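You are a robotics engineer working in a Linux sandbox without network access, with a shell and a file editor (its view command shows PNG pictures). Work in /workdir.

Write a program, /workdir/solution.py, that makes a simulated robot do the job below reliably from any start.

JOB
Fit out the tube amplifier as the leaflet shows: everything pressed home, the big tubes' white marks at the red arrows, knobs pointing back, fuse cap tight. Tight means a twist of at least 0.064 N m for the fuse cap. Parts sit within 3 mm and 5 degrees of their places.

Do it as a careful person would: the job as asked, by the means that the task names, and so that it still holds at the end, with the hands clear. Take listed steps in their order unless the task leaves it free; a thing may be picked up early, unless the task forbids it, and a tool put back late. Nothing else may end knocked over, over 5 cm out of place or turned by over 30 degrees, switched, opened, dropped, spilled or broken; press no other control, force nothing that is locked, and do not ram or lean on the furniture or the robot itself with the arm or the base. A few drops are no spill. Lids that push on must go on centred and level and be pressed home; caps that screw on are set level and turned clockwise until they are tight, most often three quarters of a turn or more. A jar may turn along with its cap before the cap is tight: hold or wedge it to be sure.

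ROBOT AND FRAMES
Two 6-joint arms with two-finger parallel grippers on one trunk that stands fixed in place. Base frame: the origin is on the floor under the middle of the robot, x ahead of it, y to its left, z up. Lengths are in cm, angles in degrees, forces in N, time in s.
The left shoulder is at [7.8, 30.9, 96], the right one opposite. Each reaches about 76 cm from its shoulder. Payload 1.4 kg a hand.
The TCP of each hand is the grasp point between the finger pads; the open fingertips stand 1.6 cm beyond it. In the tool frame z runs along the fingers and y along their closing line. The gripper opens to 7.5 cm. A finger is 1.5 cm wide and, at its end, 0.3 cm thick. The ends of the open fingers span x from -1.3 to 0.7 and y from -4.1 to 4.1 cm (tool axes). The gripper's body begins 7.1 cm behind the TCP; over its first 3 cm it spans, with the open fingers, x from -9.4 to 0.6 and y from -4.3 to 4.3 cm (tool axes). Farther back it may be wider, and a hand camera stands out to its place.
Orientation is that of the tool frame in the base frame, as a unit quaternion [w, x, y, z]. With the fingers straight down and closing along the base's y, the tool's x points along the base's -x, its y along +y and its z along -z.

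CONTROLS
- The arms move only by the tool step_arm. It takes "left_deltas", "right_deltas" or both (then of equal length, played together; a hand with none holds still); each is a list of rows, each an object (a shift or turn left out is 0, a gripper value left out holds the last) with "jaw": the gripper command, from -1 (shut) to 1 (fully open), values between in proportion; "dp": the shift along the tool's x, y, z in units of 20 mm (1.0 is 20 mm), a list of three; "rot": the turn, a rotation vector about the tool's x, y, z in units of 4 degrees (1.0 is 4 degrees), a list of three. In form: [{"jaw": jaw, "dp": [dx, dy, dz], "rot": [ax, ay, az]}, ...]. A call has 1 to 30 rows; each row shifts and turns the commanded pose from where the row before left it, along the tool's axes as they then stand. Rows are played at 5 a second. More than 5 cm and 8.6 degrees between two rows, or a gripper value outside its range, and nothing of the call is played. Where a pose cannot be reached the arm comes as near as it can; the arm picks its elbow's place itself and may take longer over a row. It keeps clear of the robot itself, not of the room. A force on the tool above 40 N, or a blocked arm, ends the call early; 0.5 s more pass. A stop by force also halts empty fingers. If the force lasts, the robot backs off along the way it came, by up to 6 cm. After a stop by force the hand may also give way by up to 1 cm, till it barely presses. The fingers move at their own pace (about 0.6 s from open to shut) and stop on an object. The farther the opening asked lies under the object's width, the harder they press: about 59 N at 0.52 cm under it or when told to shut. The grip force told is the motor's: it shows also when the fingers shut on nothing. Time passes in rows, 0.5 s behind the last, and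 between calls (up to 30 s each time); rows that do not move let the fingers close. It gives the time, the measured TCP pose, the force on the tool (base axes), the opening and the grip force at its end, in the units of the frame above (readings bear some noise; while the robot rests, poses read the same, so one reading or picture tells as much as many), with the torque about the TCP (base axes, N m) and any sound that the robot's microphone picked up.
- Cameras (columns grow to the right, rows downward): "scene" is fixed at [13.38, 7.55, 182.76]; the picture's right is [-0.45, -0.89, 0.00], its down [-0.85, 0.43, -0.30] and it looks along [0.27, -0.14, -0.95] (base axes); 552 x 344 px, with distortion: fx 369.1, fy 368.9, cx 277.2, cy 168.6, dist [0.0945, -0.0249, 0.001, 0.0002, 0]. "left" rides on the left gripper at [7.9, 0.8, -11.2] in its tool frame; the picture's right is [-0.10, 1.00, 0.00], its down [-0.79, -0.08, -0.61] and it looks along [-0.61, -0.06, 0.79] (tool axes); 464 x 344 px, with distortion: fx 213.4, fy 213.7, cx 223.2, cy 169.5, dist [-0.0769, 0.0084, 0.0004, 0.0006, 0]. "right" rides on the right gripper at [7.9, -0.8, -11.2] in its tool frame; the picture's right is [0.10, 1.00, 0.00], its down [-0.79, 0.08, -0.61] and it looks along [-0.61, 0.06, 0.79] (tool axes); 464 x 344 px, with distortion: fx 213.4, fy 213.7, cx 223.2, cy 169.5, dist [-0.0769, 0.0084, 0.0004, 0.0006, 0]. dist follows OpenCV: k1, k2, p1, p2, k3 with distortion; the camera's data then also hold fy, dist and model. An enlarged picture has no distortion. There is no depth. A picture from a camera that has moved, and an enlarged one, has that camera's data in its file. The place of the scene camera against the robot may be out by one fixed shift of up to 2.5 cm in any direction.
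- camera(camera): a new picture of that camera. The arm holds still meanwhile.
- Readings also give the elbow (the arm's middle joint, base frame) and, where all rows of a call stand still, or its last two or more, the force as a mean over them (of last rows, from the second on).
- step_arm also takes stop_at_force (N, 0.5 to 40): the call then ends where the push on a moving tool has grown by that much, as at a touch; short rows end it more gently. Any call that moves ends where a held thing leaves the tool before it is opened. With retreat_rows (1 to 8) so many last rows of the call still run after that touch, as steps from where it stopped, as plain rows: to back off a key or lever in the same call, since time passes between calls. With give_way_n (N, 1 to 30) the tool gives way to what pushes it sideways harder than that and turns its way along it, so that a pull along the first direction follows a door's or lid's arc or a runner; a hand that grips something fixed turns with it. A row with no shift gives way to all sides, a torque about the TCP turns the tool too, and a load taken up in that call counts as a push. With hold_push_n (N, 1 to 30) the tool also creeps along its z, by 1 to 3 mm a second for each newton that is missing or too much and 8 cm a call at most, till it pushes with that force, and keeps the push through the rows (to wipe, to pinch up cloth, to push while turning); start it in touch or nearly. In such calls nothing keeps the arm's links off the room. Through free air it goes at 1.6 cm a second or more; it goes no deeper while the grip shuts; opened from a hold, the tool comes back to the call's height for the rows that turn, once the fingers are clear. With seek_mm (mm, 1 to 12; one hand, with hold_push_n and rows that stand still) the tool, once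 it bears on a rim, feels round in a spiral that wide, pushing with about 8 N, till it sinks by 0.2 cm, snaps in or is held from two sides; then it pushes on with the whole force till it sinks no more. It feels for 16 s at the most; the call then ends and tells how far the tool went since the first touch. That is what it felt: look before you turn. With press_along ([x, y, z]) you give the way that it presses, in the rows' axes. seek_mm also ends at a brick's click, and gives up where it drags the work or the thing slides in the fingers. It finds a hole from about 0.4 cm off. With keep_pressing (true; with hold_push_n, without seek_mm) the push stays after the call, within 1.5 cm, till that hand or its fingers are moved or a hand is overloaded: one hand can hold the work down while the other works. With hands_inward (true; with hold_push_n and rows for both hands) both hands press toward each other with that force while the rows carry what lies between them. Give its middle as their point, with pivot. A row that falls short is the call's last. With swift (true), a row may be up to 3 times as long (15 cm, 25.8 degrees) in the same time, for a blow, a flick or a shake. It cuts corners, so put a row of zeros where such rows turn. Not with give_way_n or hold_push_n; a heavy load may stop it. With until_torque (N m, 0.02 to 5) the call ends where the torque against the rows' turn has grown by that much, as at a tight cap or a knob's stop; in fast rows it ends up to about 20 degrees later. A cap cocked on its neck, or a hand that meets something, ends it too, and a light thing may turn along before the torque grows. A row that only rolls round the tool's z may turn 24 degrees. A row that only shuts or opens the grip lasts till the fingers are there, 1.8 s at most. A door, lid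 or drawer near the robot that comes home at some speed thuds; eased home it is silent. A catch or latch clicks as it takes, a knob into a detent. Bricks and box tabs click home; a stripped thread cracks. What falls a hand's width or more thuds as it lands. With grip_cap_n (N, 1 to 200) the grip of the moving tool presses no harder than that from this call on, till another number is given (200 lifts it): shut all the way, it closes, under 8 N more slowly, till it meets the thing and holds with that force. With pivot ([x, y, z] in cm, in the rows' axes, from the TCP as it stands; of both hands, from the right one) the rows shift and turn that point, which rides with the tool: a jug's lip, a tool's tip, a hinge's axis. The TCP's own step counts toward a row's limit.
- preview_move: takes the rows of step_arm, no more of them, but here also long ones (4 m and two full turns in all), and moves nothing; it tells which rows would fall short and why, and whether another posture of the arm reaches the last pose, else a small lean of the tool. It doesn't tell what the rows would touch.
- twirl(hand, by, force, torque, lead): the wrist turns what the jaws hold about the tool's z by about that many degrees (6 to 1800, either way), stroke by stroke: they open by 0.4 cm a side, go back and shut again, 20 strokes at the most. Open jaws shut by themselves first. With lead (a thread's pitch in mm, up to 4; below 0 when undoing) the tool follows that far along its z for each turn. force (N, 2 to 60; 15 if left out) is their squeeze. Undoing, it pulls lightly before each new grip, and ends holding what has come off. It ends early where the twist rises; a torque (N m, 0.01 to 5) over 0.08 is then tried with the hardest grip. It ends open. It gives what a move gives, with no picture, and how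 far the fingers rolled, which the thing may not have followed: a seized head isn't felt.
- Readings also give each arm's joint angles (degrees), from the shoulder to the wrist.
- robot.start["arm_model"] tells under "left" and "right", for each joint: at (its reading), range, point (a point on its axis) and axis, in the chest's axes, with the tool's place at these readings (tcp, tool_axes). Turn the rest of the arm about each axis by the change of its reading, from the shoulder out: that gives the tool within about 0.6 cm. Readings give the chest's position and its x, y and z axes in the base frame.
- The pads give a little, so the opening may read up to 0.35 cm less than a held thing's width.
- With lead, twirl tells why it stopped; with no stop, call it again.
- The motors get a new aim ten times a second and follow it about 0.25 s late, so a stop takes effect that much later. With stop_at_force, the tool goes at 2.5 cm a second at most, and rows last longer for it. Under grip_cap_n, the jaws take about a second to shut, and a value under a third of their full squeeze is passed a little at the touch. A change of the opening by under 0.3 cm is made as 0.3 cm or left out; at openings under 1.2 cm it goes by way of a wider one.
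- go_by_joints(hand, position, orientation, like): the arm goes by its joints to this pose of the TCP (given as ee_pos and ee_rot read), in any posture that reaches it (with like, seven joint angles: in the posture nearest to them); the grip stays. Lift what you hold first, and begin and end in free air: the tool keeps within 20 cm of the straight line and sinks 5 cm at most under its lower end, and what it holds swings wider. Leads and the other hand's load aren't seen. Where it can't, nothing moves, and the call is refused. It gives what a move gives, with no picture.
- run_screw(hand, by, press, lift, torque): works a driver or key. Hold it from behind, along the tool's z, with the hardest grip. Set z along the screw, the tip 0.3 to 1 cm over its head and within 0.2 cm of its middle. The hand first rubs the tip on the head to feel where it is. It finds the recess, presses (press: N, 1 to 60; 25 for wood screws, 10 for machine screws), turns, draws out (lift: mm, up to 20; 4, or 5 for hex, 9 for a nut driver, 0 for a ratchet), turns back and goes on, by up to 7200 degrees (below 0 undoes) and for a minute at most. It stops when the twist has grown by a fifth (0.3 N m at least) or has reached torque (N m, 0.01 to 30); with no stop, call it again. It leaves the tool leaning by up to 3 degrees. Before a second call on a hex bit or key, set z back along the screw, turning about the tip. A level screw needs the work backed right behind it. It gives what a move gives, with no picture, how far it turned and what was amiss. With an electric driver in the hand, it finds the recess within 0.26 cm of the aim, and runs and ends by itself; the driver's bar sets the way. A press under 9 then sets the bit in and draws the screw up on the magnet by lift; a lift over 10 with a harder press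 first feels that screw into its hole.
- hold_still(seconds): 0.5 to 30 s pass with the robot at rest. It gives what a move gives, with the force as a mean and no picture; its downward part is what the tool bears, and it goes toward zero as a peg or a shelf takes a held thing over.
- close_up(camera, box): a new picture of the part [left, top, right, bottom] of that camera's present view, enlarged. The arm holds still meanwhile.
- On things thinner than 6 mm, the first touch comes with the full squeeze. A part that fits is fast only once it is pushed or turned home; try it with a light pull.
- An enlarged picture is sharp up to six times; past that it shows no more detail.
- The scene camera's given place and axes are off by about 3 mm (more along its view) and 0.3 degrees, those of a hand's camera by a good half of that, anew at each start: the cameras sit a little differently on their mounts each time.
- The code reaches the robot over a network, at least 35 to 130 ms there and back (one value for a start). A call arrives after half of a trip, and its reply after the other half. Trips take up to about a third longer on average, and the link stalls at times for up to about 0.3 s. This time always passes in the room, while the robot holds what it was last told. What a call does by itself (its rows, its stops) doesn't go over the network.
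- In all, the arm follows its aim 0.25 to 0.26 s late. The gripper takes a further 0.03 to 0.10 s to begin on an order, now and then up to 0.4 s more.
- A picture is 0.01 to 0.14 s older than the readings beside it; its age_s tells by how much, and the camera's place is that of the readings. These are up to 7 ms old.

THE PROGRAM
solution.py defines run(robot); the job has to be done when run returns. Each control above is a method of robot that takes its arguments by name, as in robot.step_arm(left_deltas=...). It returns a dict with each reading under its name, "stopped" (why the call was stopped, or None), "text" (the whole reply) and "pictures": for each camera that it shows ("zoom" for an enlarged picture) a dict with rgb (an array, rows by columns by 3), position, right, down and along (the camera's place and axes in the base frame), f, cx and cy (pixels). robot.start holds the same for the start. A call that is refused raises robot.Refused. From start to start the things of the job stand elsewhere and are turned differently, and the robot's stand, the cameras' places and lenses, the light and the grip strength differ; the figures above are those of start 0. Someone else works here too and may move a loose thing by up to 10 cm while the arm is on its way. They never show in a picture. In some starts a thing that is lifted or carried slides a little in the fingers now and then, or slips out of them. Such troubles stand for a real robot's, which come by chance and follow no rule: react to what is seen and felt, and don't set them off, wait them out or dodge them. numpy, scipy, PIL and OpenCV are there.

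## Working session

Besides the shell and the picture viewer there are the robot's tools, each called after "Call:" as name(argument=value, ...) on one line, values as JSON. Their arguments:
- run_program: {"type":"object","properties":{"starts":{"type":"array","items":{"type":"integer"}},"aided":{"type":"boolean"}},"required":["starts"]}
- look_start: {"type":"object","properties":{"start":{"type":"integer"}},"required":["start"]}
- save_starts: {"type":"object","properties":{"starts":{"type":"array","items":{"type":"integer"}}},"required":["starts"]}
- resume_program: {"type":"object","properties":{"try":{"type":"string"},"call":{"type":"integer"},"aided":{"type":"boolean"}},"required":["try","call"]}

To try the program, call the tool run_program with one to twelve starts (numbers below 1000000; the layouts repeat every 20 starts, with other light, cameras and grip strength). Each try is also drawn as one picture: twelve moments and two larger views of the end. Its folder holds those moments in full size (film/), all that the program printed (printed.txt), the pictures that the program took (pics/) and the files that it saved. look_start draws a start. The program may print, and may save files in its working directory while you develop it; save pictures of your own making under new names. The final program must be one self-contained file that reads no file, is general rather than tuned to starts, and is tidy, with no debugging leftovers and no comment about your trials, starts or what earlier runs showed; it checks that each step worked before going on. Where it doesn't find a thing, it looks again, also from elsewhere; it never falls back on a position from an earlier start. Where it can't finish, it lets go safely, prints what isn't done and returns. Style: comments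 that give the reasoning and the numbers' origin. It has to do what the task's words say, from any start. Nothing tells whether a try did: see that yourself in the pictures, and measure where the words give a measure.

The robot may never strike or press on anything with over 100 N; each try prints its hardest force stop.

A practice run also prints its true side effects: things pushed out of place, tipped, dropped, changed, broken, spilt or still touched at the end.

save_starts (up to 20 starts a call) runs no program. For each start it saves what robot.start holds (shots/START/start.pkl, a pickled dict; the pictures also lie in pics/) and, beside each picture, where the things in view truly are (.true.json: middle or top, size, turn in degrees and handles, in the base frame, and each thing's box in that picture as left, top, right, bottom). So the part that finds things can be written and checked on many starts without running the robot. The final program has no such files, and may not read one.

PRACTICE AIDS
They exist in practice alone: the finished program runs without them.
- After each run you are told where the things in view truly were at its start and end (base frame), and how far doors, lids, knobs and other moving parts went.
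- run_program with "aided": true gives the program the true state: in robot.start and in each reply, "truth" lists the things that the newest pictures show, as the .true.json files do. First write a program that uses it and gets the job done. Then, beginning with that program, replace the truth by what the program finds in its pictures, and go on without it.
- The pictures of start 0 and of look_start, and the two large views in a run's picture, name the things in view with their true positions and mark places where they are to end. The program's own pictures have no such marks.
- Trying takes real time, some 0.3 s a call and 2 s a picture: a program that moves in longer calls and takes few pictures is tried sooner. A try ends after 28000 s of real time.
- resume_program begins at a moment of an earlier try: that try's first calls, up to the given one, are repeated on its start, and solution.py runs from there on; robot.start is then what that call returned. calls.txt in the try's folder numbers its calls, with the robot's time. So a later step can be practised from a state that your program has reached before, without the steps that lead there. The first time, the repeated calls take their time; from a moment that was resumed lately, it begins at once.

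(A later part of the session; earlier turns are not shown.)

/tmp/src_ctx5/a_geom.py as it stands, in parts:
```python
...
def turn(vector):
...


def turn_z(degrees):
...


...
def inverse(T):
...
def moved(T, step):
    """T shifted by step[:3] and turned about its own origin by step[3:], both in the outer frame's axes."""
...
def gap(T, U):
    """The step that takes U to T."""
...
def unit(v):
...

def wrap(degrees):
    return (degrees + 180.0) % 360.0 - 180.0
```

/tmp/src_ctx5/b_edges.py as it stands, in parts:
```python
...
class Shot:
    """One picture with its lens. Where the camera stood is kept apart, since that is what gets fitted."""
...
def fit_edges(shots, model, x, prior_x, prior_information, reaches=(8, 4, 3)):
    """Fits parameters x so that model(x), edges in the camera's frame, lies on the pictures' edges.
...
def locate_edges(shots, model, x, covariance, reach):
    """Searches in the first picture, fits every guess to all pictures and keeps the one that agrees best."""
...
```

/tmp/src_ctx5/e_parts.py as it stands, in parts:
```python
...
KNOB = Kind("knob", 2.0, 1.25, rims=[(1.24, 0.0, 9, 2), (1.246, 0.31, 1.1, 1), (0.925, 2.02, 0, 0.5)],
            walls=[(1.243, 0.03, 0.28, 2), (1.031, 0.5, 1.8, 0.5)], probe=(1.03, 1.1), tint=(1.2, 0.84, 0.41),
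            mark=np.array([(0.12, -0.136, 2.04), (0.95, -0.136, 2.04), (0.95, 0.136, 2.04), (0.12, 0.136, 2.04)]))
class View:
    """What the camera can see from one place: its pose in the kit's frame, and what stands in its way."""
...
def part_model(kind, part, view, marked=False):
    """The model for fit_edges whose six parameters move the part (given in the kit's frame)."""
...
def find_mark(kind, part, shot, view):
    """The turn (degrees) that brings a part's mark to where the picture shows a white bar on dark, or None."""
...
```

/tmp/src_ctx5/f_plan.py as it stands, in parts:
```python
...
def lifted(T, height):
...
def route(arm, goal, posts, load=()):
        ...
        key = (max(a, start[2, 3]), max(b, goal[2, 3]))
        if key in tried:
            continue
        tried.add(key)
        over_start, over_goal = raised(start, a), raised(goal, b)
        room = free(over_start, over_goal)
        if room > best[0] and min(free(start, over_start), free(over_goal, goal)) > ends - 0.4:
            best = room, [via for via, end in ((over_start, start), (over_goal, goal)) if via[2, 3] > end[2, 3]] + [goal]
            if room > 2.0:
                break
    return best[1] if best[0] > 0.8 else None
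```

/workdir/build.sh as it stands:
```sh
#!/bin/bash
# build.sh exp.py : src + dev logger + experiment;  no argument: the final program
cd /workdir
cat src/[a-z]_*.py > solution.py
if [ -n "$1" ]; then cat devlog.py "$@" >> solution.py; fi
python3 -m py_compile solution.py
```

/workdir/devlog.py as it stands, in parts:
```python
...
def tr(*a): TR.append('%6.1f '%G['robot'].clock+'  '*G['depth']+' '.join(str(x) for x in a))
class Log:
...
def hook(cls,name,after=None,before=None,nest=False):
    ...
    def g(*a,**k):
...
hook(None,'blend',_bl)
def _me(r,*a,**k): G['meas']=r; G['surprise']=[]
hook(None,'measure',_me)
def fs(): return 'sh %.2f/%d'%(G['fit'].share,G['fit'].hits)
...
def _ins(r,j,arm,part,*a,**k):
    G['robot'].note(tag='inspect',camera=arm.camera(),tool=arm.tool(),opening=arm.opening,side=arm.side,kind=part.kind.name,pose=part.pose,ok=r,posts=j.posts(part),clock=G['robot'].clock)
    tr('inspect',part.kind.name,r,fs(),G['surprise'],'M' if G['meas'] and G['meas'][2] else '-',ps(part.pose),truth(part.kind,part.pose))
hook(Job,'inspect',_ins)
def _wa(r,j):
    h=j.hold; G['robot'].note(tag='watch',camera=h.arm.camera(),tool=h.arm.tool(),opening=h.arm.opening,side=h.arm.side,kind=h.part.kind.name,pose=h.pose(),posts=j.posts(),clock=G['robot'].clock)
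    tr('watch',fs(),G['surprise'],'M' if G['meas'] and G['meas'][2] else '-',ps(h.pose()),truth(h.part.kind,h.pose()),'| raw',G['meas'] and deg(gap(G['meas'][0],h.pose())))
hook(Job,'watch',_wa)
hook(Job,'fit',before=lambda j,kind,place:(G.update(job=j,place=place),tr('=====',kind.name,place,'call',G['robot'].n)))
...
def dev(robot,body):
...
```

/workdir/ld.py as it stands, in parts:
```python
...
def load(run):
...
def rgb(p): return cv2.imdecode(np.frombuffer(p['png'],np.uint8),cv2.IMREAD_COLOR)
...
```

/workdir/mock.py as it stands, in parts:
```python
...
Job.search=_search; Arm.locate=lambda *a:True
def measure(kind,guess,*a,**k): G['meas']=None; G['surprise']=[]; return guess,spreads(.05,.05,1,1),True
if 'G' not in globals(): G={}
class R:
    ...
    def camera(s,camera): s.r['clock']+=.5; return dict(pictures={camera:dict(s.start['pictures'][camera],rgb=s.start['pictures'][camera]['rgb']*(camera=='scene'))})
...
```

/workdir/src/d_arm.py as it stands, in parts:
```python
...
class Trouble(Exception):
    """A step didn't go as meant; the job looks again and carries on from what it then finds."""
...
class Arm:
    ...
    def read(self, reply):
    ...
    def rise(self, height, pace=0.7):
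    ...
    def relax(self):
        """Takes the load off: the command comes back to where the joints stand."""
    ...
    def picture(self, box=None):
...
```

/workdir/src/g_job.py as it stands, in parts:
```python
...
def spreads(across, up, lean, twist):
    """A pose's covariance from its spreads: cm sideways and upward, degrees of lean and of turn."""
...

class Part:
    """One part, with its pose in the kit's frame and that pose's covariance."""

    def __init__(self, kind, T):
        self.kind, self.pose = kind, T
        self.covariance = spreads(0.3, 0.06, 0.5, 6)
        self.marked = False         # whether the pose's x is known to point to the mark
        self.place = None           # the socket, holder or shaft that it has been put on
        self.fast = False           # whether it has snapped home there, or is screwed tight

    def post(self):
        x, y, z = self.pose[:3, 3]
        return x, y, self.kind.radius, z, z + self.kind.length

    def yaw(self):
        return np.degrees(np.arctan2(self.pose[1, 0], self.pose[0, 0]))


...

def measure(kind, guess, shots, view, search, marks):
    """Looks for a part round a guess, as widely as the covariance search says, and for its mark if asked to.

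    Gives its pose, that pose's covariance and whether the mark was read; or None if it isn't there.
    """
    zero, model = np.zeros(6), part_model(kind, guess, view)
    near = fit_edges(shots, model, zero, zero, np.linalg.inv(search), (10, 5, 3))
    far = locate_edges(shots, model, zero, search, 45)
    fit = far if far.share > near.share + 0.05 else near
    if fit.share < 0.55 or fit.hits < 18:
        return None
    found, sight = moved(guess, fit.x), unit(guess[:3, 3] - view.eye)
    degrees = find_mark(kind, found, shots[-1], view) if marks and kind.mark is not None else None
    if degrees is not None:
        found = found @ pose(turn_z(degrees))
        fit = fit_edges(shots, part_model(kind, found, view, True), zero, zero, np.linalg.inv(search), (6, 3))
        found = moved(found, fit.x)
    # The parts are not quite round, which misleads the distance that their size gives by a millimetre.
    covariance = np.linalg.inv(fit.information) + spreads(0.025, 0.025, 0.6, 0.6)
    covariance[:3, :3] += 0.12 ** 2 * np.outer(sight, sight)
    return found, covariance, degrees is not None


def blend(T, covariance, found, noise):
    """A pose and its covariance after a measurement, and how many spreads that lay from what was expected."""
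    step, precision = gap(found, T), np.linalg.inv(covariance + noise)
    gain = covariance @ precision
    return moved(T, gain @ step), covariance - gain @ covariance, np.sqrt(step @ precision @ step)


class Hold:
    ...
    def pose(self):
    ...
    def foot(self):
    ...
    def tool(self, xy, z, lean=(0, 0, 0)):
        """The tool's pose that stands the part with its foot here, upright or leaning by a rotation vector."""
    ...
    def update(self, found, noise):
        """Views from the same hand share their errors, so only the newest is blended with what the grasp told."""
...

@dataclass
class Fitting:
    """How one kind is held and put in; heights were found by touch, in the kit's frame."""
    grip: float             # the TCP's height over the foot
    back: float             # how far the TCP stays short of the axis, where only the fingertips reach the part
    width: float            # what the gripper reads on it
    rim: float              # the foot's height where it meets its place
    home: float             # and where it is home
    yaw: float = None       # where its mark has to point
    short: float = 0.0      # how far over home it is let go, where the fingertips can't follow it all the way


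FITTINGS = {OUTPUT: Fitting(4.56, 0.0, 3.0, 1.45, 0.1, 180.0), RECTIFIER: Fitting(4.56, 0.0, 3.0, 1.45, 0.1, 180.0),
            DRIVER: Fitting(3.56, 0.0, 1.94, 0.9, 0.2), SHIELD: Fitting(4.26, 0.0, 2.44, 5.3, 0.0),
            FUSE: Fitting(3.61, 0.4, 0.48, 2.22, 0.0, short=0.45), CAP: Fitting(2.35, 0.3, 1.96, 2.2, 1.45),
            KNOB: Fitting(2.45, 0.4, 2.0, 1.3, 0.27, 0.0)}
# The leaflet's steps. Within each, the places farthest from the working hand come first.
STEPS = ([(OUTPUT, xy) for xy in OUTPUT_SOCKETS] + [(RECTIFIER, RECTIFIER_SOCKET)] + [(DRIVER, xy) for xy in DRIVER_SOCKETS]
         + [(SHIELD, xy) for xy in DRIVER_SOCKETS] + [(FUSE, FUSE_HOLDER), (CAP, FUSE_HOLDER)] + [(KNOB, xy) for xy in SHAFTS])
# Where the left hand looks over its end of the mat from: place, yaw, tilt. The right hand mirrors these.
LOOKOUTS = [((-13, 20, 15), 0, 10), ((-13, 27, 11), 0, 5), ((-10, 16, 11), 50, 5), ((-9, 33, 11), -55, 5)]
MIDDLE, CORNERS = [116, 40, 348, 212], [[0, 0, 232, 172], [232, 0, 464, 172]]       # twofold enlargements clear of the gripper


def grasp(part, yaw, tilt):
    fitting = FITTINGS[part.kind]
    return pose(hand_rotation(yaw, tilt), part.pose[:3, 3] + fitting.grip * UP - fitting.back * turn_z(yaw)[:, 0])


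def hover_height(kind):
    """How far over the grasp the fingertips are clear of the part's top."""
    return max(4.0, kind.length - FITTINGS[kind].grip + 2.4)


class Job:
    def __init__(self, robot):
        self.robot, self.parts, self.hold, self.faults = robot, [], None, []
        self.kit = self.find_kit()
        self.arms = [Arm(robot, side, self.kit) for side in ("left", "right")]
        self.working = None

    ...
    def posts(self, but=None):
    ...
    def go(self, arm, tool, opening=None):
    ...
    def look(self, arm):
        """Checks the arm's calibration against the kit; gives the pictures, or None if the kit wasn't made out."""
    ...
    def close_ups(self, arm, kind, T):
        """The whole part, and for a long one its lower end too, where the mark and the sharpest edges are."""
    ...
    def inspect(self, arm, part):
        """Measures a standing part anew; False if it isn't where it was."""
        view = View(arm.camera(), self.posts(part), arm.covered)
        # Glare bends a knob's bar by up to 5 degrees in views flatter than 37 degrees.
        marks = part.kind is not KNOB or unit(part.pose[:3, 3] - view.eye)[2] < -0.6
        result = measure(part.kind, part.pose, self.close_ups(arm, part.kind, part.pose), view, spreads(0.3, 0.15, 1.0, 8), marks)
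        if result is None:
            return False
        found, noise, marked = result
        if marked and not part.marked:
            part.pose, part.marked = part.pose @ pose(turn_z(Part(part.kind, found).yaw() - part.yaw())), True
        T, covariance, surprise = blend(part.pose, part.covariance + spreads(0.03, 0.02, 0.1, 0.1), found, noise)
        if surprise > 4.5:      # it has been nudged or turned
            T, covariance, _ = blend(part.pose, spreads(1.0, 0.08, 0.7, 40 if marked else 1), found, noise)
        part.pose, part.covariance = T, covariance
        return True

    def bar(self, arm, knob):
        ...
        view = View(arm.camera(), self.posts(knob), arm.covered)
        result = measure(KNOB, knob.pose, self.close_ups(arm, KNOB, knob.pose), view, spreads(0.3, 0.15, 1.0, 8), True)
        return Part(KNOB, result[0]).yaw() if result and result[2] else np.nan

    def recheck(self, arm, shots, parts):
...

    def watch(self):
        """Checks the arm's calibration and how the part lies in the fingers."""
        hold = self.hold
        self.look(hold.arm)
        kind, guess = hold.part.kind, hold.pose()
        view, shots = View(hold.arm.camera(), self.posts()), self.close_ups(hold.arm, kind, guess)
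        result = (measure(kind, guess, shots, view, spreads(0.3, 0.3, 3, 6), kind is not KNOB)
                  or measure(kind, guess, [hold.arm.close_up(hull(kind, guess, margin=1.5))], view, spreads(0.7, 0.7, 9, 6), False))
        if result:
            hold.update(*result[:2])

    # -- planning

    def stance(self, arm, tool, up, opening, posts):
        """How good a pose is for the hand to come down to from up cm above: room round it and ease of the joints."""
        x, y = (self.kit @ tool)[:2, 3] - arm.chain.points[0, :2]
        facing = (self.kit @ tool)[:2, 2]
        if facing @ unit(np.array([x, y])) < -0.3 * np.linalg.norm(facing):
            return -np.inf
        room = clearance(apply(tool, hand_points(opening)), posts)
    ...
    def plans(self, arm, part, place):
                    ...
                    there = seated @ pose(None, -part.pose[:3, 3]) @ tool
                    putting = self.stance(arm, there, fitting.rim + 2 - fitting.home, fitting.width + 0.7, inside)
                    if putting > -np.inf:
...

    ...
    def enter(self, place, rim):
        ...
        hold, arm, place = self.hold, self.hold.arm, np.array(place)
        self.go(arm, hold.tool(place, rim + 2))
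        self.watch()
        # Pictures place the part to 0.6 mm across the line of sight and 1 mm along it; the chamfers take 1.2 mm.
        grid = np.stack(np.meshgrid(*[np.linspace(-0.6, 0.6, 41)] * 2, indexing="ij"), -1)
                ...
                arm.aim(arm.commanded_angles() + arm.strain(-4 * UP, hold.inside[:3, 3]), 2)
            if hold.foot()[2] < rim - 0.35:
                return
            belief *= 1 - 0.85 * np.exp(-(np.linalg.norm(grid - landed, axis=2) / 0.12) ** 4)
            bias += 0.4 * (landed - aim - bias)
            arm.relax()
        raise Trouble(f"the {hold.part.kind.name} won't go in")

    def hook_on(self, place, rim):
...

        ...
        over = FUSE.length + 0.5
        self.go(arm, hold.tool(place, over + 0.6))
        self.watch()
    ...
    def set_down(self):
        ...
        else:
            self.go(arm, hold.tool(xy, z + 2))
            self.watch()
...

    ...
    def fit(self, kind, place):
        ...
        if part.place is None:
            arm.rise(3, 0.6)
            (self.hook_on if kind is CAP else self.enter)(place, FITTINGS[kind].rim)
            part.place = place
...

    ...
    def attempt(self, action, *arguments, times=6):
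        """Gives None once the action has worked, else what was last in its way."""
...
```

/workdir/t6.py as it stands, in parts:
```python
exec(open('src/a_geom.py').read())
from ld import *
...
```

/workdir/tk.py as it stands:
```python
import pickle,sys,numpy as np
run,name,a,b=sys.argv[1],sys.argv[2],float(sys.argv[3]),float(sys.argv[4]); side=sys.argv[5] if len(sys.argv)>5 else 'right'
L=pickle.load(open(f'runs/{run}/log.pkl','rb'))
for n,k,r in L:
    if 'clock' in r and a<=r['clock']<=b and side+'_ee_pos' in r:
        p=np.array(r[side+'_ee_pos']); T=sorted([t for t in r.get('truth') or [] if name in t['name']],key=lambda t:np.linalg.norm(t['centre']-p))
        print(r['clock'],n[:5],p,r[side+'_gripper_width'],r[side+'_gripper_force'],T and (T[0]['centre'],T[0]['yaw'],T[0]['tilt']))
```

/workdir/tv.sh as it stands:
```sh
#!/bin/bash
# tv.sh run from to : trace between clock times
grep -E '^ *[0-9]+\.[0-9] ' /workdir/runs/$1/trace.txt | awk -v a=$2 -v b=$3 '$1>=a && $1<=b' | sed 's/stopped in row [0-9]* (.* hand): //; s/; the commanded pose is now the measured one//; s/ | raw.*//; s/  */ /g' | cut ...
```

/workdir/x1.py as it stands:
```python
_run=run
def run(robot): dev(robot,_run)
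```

```bash
cd /workdir && python3 - <<'E'
p='src/g_job.py'; s=open(p).read()
def rep(a,b):
    global s
    assert s.count(a)==1,(a,s.count(a)); s=s.replace(a,b)
a=s.index("def measure(kind"); b=s.index("def blend(")
s=s[:a]+'''@dataclass
class Sighting:
    pose: np.ndarray
    covariance: np.ndarray
    marked: bool            # whether the mark was read
    share: float            # how many of the part's edges were found where this pose has them


def measure(kind, guess, shots, view, search, marks):
    """Looks for a part round a guess, as widely as the covariance search says, and for its mark if asked to.

    Gives a Sighting, or None if it isn't there.
    """
    zero, model = np.zeros(6), part_model(kind, guess, view)
    near = fit_edges(shots, model, zero, zero, np.linalg.inv(search), (10, 5, 3))
    far = locate_edges(shots, model, zero, search, 45)
    fit = far if far.share > near.share + 0.05 else near
    if fit.share < 0.55 or fit.hits < 18:
        return None
    found, sight, share = moved(guess, fit.x), unit(guess[:3, 3] - view.eye), fit.share
    degrees = find_mark(kind, found, shots[-1], view) if marks and kind.mark is not None else None
    if degrees is not None:
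        found = found @ pose(turn_z(degrees))
        fit = fit_edges(shots, part_model(kind, found, view, True), zero, zero, np.linalg.inv(search), (6, 3))
        found = moved(found, fit.x)
    # The parts are not quite round, which misleads the distance that their size gives by a millimetre.
    covariance = np.linalg.inv(fit.information) + spreads(0.025, 0.025, 0.6, 0.6)
    covariance[:3, :3] += 0.12 ** 2 * np.outer(sight, sight)
    return Sighting(found, covariance, degrees is not None, share)


def slid_pose(kind, guess, tool, shot, view):
    """The pose that best fits a held part, which may have sunk by 2.5 cm between the pads and swung about them.

    A part's rims look alike, so one search would settle on the wrong one: each starts from another height.
    """
    x, y, z = tool[:3, :3].T
    search = spreads(0.06, 0.06, 1, 1)
    search[:3, :3] += 0.3 ** 2 * (np.outer(x, x) + np.outer(z, z))
    swing = np.radians(7) * np.r_[np.cross(y, (guess - tool)[:3, 3]), y]
    search += np.outer(swing, swing)
    starts = [lifted(guess, -drop) for drop in np.arange(0, 2.6, 0.6)]
    fits = [(locate_edges([shot], part_model(kind, T, view), np.zeros(6), search, 45), T) for T in starts]
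    fit, T = max(fits, key=lambda entry: entry[0].share)
    return moved(T, fit.x)


'''+s[b:]
open(p,'w').write(s)
E
cat > t31.py <<'E'
import sys,pickle,numpy as np,cv2,glob,time
from ld import *
exec(''.join(open(f).read() for f in sorted(glob.glob('src/[a-z]_*.py'))))
KN={k.name:k for k in FITTINGS}; rng=np.random.default_rng(0); np.set_printoptions(precision=2,suppress=True)
res={}; t0=time.time(); cnt=0
for run in sys.argv[1:]:
    L=load(run); mid=None; first=True
    for n,k,r in L:
        if n=='close_up' and k['box']==MIDDLE: mid=r['pictures']['zoom']
        if n=='note' and k['tag']=='inspect': first=True
        if n=='note' and k['tag']=='watch' and (first or run.endswith('26')):
            first=False; kind=KN[k['kind']]; shot=Shot(dict(mid,rgb=rgb(mid))); view=View(k['camera'],k['posts']); T=k['pose']; tool=k['tool']
            if run.endswith('26'):
                print(k['clock'],gap(slid_pose(kind,T,tool,shot,view),T)*[1,1,1,57,57,57]); continue
            for j in range(3):
                drop=0 if j==0 else rng.uniform(.3,2.2 if kind.length>4 else 1.0); sw=0 if j==0 else rng.normal(0,6)
                S=tool@pose(turn([0,np.radians(sw),0]))@inverse(tool)@T; g=lifted(S,drop); g[:3,3]+=tool[:3,0]*rng.normal(0,.15)*(j>0)
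                f=slid_pose(kind,g,tool,shot,view); e=gap(f,T); cnt+=1
                res.setdefault((kind.name,j>0),[]).append(np.linalg.norm(e[:3]))
for k,v in sorted(res.items()): v=np.array(v); print(k,len(v),'median %.2f'%np.median(v),'bad',np.round(v[v>.35],1))
print((time.time()-t0)/max(cnt,1))
E
OMP_NUM_THREADS=1 python3 t31.py 025_start26 025_start20 025_start22 025_start23 025_start24 025_start25 024_start1 024_start7 024_start19
```

```text
60.3 [-0.2   0.08 -1.28 -6.92 -7.73  0.06]
66.1 [-0.81  0.53 -1.43 -1.49 -1.15 -0.07]
78.4 [-0.65  0.48 -1.3  -2.82 -4.81  0.1 ]
90.5 [-0.79  0.48 -1.31 -2.06 -1.82 -0.08]
102.4 [-0.91  0.54 -1.24 -2.45 -1.52  0.06]
114.4 [-0.94  0.58 -1.23 -2.36 -1.71  0.06]
127.5 [-2.3   1.42 -1.92 17.6  30.09 -0.42]
235.7 [ 0.05 -0.   -0.03  0.33 -0.29  0.  ]
241.1 [ 0.07 -0.01 -0.03  0.11 -0.58 -0.  ]
('driver tube', False) 24 median 0.25 bad [0.5 0.5 0.5 0.4 0.5 0.4 0.7]
('driver tube', True) 48 median 0.24 bad [0.5 0.4 0.5 0.6 0.5 0.5 0.4 0.4 0.4 0.4 0.5 0.4 0.4 0.4 0.4 0.6 0.6]
('fuse', False) 8 median 0.18 bad []
('fuse', True) 16 median 0.18 bad [0.4]
('fuse cap', False) 8 median 0.11 bad [0.5]
('fuse cap', True) 16 median 0.10 bad [0.5 0.5]
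('knob', False) 32 median 0.12 bad []
('knob', True) 64 median 0.12 bad []
('output tube', False) 16 median 0.11 bad []
('output tube', True) 32 median 0.10 bad []
('rectifier tube', False) 8 median 0.20 bad []
('rectifier tube', True) 16 median 0.20 bad []
('shield', False) 24 median 0.03 bad []
('shield', True) 48 median 0.03 bad []
0.35401794579293994
```

```bash
cd /workdir && python3 - <<'E'
p='src/g_job.py'; s=open(p).read()
def rep(a,b):
    global s
    assert s.count(a)==1,(a,s.count(a)); s=s.replace(a,b)
a=s.index("    def watch(self):"); b=s.index("    # -- planning")
s=s[:a]+'''    def watch(self):
        """Checks the arm's calibration and how the part lies in the fingers."""
        hold, arm, kind = self.hold, self.hold.arm, self.hold.part.kind
        shots = self.look(arm) or [arm.picture(MIDDLE)]
        view, guesses = View(arm.camera(), self.posts()), [hold.pose()]
        other = slid_pose(kind, hold.pose(), arm.tool(), shots[-1], view)
        if np.linalg.norm(np.cross((other - hold.pose())[:3, 3], unit(hold.foot() - view.eye))) > 0.25:
            guesses.append(other)
        best = None
        for guess in guesses:
            seen = measure(kind, guess, self.close_ups(arm, kind, guess), view, spreads(0.3, 0.3, 3, 6), kind is not KNOB)
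            if seen and (best is None or seen.share > best.share + 0.04):
                best = seen
        if best:
            hold.update(best.pose, best.covariance)

'''+s[b:]
rep('''        result = measure(part.kind, part.pose, self.close_ups(arm, part.kind, part.pose), view, spreads(0.3, 0.15, 1.0, 8), marks)
        if result is None:
            return False
        found, noise, marked = result
        if marked and not part.marked:
            part.pose, part.marked = part.pose @ pose(turn_z(Part(part.kind, found).yaw() - part.yaw())), True
        T, covariance, surprise = blend(part.pose, part.covariance + spreads(0.03, 0.02, 0.1, 0.1), found, noise)
        if surprise > 4.5:      # it has been nudged or turned
            T, covariance, _ = blend(part.pose, spreads(1.0, 0.08, 0.7, 40 if marked else 1), found, noise)
''','''        seen = measure(part.kind, part.pose, self.close_ups(arm, part.kind, part.pose), view, STANDING, marks)
        if seen is None:
            return False
        if seen.marked and not part.marked:
            part.pose, part.marked = part.pose @ pose(turn_z(yaw_of(seen.pose) - part.yaw())), True
        T, covariance, surprise = blend(part.pose, part.covariance + spreads(0.03, 0.02, 0.1, 0.1), seen.pose, seen.covariance)
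        if surprise > 4.5:      # it has been nudged or turned
            T, covariance, _ = blend(part.pose, spreads(1.0, 0.08, 0.7, 40 if seen.marked else 1), seen.pose, seen.covariance)
''')
rep('''        result = measure(KNOB, knob.pose, self.close_ups(arm, KNOB, knob.pose), view, spreads(0.3, 0.15, 1.0, 8), True)
        return Part(KNOB, result[0]).yaw() if result and result[2] else np.nan
''','''        seen = measure(KNOB, knob.pose, self.close_ups(arm, KNOB, knob.pose), view, STANDING, True)
        return yaw_of(seen.pose) if seen and seen.marked else np.nan
''')
rep('''        return np.degrees(np.arctan2(self.pose[1, 0], self.pose[0, 0]))
''','''        return yaw_of(self.pose)
''')
rep('''class Part:
''','''STANDING = spreads(0.3, 0.15, 1.0, 8)       # how widely a standing part is looked for


class Part:
''')
rep('''        self.go(arm, hold.tool(place, rim + 2))
        self.watch()
        # Pictures''','''        self.go(arm, hold.tool(place, rim + HEADROOM))
        self.watch()
        # Pictures''')
rep('''            if hold.foot()[2] < rim - 0.35:
                return
            belief *= 1 - 0.85 * np.exp(-(np.linalg.norm(grid - landed, axis=2) / 0.12) ** 4)
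            bias += 0.4 * (landed - aim - bias)
            arm.relax()
''','''            sunk = hold.foot()[2] < rim - 0.35
            if sunk and np.linalg.norm(hold.foot()[:2] - place) < 0.5:
                return
            arm.relax()
            if sunk or np.linalg.norm(landed - aim) > 0.6:
                raise Trouble(f"the {hold.part.kind.name} has come down beside its place")
            belief *= 1 - 0.85 * np.exp(-(np.linalg.norm(grid - landed, axis=2) / 0.12) ** 4)
            bias += 0.4 * (landed - aim - bias)
''')
rep("self.stance(arm, there, fitting.rim + 2 - fitting.home,","self.stance(arm, there, fitting.rim + HEADROOM - fitting.home,")
rep("self.go(arm, hold.tool(place, over + 0.6))","self.go(arm, hold.tool(place, over + 1.2))")
rep("self.go(arm, hold.tool(xy, z + 2))","self.go(arm, hold.tool(xy, z + HEADROOM))")
rep('''MIDDLE, CORNERS =''','''HEADROOM = 2.6      # under a carried part until it has been looked at: 0.6 for the arm's error, the rest for a slide
MIDDLE, CORNERS =''')
rep("            arm.rise(3, 0.6)\n","            arm.rise(3.5, 0.6)\n")
open(p,'w').write(s)
p='src/a_geom.py'; s=open(p).read()
rep('''def wrap(degrees):''','''def yaw_of(T):
    """Where a pose's x points, in degrees round the vertical."""
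    return np.degrees(np.arctan2(T[1, 0], T[0, 0]))


def wrap(degrees):''')
open(p,'w').write(s)
p='src/f_plan.py'; s=open(p).read()
rep("            if room > 2.0:","            if room > 2.5:")
open(p,'w').write(s)
p='devlog.py'; s=open(p).read()
s=s.replace("G['meas'] and G['meas'][2]","G['meas'] and G['meas'].marked").replace("gap(G['meas'][0],h.pose())","gap(G['meas'].pose,h.pose())")
rep("def _me(r,*a,**k): G['meas']=r; G['surprise']=[]","def _me(r,*a,**k): G['meas']=r; G['surprise']=[]; G['shares']=G.get('shares',[])[-1:]+[r and round(r.share,2)]; G['nm']=G.get('nm',0)+1")
rep("    tr('watch',fs(),","    tr('watch',fs(),G['shares'] if G['nm']>1 else '','SLID' if h.slid else '',")
rep("hook(Job,'watch',_wa)","hook(Job,'watch',_wa,lambda j:G.update(nm=0))")
open(p,'w').write(s)
p='mock.py'; s=open(p).read()
rep("G['surprise']=[]; return guess,spreads(.05,.05,1,1),True","G['surprise']=[]; G['shares']=[]; return Sighting(guess,spreads(.05,.05,1,1),True,.9)\ndef slid_pose(kind,guess,*a): return guess")
open(p,'w').write(s)
E
for s in 20 22 23 24 25; do echo == $s; awk '/===== knob/{p=1} p' runs/025_start$s/trace.txt | grep -E " bar |TROUBLE| watch " | awk '/ bar /{printf "%s ",$3; w=0} /TROUBLE/{print "ALARM at "$1} / watch /{if(!w++){for(i=1;i<NF;i++) if($i=="yaw") print "in-hand yaw err",$(i+1)}}'; done; python3 tk.py 025_start20 knob 985 1003 | cut -c1-90 | tail -8
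```

```text
== 20
25.1 25.5 in-hand yaw err 0.2
ALARM at 979.4
65.1 66.1 in-hand yaw err -0.9
-15.0 -13.3 in-hand yaw err -0.0
-24.2 -21.9 ALARM at 1112.5
-22.9 -21.6 in-hand yaw err -0.2
== 22
25.0 26.2 in-hand yaw err -0.8
-40.3 -40.2 in-hand yaw err -0.3
-14.1 -14.1 in-hand yaw err 0.1
65.2 65.1 in-hand yaw err -0.6
== 23
25.2 25.7 in-hand yaw err 0.1
ALARM at 906.5
-40.4 -40.0 in-hand yaw err -0.2
-14.4 -14.7 in-hand yaw err -0.1
60.5 59.8 in-hand yaw err 0.3
== 24
-13.8 -13.1 in-hand yaw err 0.0
-40.4 -39.9 in-hand yaw err -0.3
65.2 66.1 in-hand yaw err -0.8
24.5 24.3 in-hand yaw err -0.3
== 25
-40.9 -40.6 in-hand yaw err -0.2
-12.5 -11.9 in-hand yaw err 2.7
25.5 nan in-hand yaw err -0.9
nan in-hand yaw err 0.2
986.4 step_ [ 45.07 -19.73  95.29] 7.5 0.0 ([43.7, -24.4, 76.4], -25.0, 0)
989.7 step_ [ 45.33 -26.92  91.46] 7.5 0.1 ([43.7, -24.4, 76.4], -25.0, 0)
999.8 step_ [ 43.72 -24.62  82.19] 3.29 0.0 ([43.7, -24.4, 76.4], -25.0, 0)
1002.2 step_ [ 43.48 -24.69  77.83] 3.29 0.1 ([43.7, -24.4, 76.4], -25.0, 0)
```

```bash
cd /workdir && W=170 ./tv.sh 025_start20 968 1002; echo; W=170 ./tv.sh 025_start23 896 915; echo;  python3 tk.py 025_start20 knob 1100 1126 | cut -c1-90; echo; awk '/===== knob/{n++} n==2' runs/025_start25/trace.txt | sed 's/  */ /g; s/ | raw.*//' | cut -c1-150 | head -12
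```

```text
 969.2 inspect knob True sh 0.89/82 [1.3] M [-6.63 4.49 0.29] y0.7 t0.3 err [-0.12 -0.01 -0.05] yaw 0.7 tilt 0
 969.2 ===== knob (-6.6, -1.0) call 637
 969.2 choose ('[-14.31 -18.58 -4.94] y-39.8 t0.1', 'right', (-20, 35, 0.0))
 979.4 inspect knob False sh 0.39/33 [] - [-14.31 -18.58 -4.94] y-39.8 t0.1 err [-0.01 5.82 0.02] yaw -104.8 tilt 0
 979.4 TROUBLE take a part isn't where it was
 979.4 RECOVER
 984.1 ===== knob (-6.6, -1.0) call 644
 984.1 survey right ((-13, 20, 15), 0, 10)
 986.4 inspect knob True sh 0.87/82 [0.9] M [-14.33 -24.35 -4.95] y64.9 t0.3 err [-0.03 0.05 0.01] yaw -0.1 tilt 0
 986.4 inspect knob True sh 0.90/85 [0.8] M [-14.33 -30.15 -4.96] y-14.7 t0.4 err [-0.04 0.05 0. ] yaw 0.3 tilt 0
 986.4 inspect knob True sh 0.84/78 [0.2] M [ -5.23 -22.38 -4.97] y-23.4 t0.0 err [-0.03 0.02 -0.01] yaw -0.4 tilt 0
 986.4 survey right ((-13, 27, 11), 0, 5)
 989.7 inspect knob True sh 0.88/81 [0.4] M [-14.33 -24.36 -4.96] y64.9 t0.3 err [-0.03 0.04 0. ] yaw -0.1 tilt 0
 989.7 inspect knob True sh 0.85/76 [0.5] M [-14.33 -30.15 -4.95] y-14.8 t0.4 err [-0.04 0.05 0.01] yaw 0.2 tilt 0
 989.7 inspect knob True sh 0.91/87 [0.9] M [ -5.22 -22.39 -4.96] y-23.1 t0.2 err [-0.02 0.01 0. ] yaw -0.1 tilt 0
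 989.7 choose ('[-14.33 -24.36 -4.96] y64.9 t0.3', 'right', (60, 35, 0.0))
 999.8 inspect knob True sh 0.92/89 [0.9] M [-14.33 -24.37 -4.97] y64.9 t0.2 err [-0.03 0.03 -0.01] yaw -0.1 tilt 0

 906.5 inspect knob True sh 0.90/87 [1.4] M [-14.33 -30.2 -4.95] y-15.1 t0.1 err [-0.03 -0. 0.01] yaw -0.1 tilt 0
 906.5 inspect knob False sh 0.23/19 [] - [-14.33 -24.39 -4.95] y65.0 t0.0 err [-0.03 -5.79 0.01] yaw 105.0 tilt 0
 906.5 TROUBLE take a part isn't where it was
 906.5 RECOVER
 911.1 ===== knob (-6.6, -1.0) call 647
 911.1 survey right ((-13, 20, 15), 0, 10)
 914.8 inspect knob True sh 0.84/76 [0.4] M [-14.33 -18.58 -4.95] y-39.9 t0.2 err [-0.03 0.02 0.01] yaw 0.1 tilt 0
 914.8 inspect knob True sh 0.86/79 [1.2] M [-14.33 -30.19 -4.96] y-15.0 t0.2 err [-0.04 0.02 0. ] yaw 0.0 tilt 0
 914.8 inspect knob True sh 0.88/80 [0.3] M [-10.04 -29.41 -4.97] y60.3 t0.1 err [-0.05 -0.01 -0.01] yaw 0.3 tilt 0
 914.8 survey right ((-13, 27, 11), 0, 5)

1102.0 step_ [ 52.39 -22.17  78.11] 3.28 0.1 ([52.8, -22.4, 76.4], -113.0, 0)
1104.3 step_ [ 52.3  -21.97  77.92] 3.28 0.1 ([52.8, -22.4, 76.4], -113.0, 0)
1107.5 step_ [ 52.48 -22.03  78.09] 3.28 0.1 ([52.8, -22.4, 76.4], -113.0, 0)
1108.9 step_ [ 52.49 -22.07  78.1 ] 1.96 59.1 ([52.9, -22.3, 76.4], -112.0, 0)
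1110.2 step_ [ 52.49 -22.04  78.11] 3.26 0.1 ([52.9, -22.3, 76.4], -112.0, 0)
1112.5 step_ [ 52.58 -22.04  82.26] 3.26 0.1 ([52.9, -22.3, 76.4], -112.0, 0)
1114.0 step_ [ 52.56 -22.04  82.22] 3.26 0.1 ([52.9, -22.3, 76.4], -112.0, 0)
1115.2 step_ [ 52.56 -22.04  82.23] 4.06 0.0 ([52.9, -22.3, 76.4], -112.0, 0)
1116.8 step_ [ 52.65 -22.05  84.42] 4.06 0.0 ([52.9, -22.3, 76.4], -112.0, 0)
1119.9 step_ [ 52.74 -22.02  82.53] 3.26 0.0 ([52.9, -22.3, 76.4], -112.0, 0)
1122.5 step_ [ 52.56 -21.88  78.19] 3.26 0.1 ([52.9, -22.3, 76.4], -112.0, 0)
1124.9 step_ [ 52.6  -22.06  78.27] 3.26 0.1 ([52.9, -22.3, 76.4], -112.0, 0)

1037.7 ===== knob (-6.6, -1.0) call 695
1037.7 choose ('[-14.33 -30.18 -4.92] y-15.0 t1.6', 'right', (60, 40, 0.0))
1048.7 inspect knob True sh 0.86/70 [3.2] - [-14.31 -30.23 -4.98] y-15.0 t1.2 err [-0.03 -0.02 -0.02] yaw 0.0 tilt 0
1048.7 inspect knob True sh 0.83/67 [1.9] - [-14.29 -24.38 -4.99] y65.2 t0.1 err [ 0. 0.02 -0.03] yaw 0.2 tilt 0
1053.9 look True sh 0.58/261 inn [-0.02 -0.07 -0. -0.04 0.02 -0.1 ]
1053.9 inspect knob True sh 0.86/72 [1.9] - [-14.31 -30.24 -4.97] y-15.0 t0.9 err [-0.02 -0.03 -0.01] yaw 0.0 tilt 0
1053.9 bar -12.5
1056.0 bar -11.9
1056.0 taken 1.95 inside [ 1.23 -0.14 2.03]
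1063.1 watch sh 0.82/61 [1.4] - [-6.57 -1.26 3.29] y-0.3 t0.4 err [-0.06 0.14 -0.05] yaw 2.7 tilt 0
1068.7 watch sh 0.79/62 [1.1] - [-6.64 -1.1 1.82] y-0.2 t0.5 err [-0.03 0.09 -0.12] yaw 2.8 tilt 0
1073.1 land [-0.08 0.14 1.19] F [-2.1 -1. 1.2]
```

```bash
cd /workdir; python3 tk.py 025_start25 knob 1050 1064 | cut -c1-90; cat > x6.py <<'E'
def body(robot):
    job=Job(robot)
    for kind,place in STEPS[:2]:
        t=job.attempt(job.fit,kind,place,times=3)
        if t: print('stopped',t); break
def run(robot): dev(robot,body)
E
./build.sh x1.py && OMP_NUM_THREADS=1 timeout 550 python3 mock.py | tail -5; ./build.sh x6.py
```

```text
1051.5 step_ [ 43.62 -30.64  77.92] 3.34 0.1 ([43.7, -30.2, 76.4], -105.0, 0)
1053.9 step_ [ 43.62 -30.43  77.87] 3.34 0.0 ([43.7, -30.2, 76.4], -105.0, 0)
1056.0 step_ [ 43.56 -30.52  77.84] 1.95 58.3 ([43.6, -30.1, 76.4], -106.0, 0)
1058.5 step_ [ 43.59 -30.54  80.81] 1.95 58.1 ([43.6, -30.1, 79.3], -106.0, 0)
1063.1 step_ [51.43 -0.94 86.6 ] 1.95 57.8 ([51.5, -1.4, 84.8], -93.0, 0)
All parts are home and the fuse cap is tight.
mock time 119.13141345977783
```

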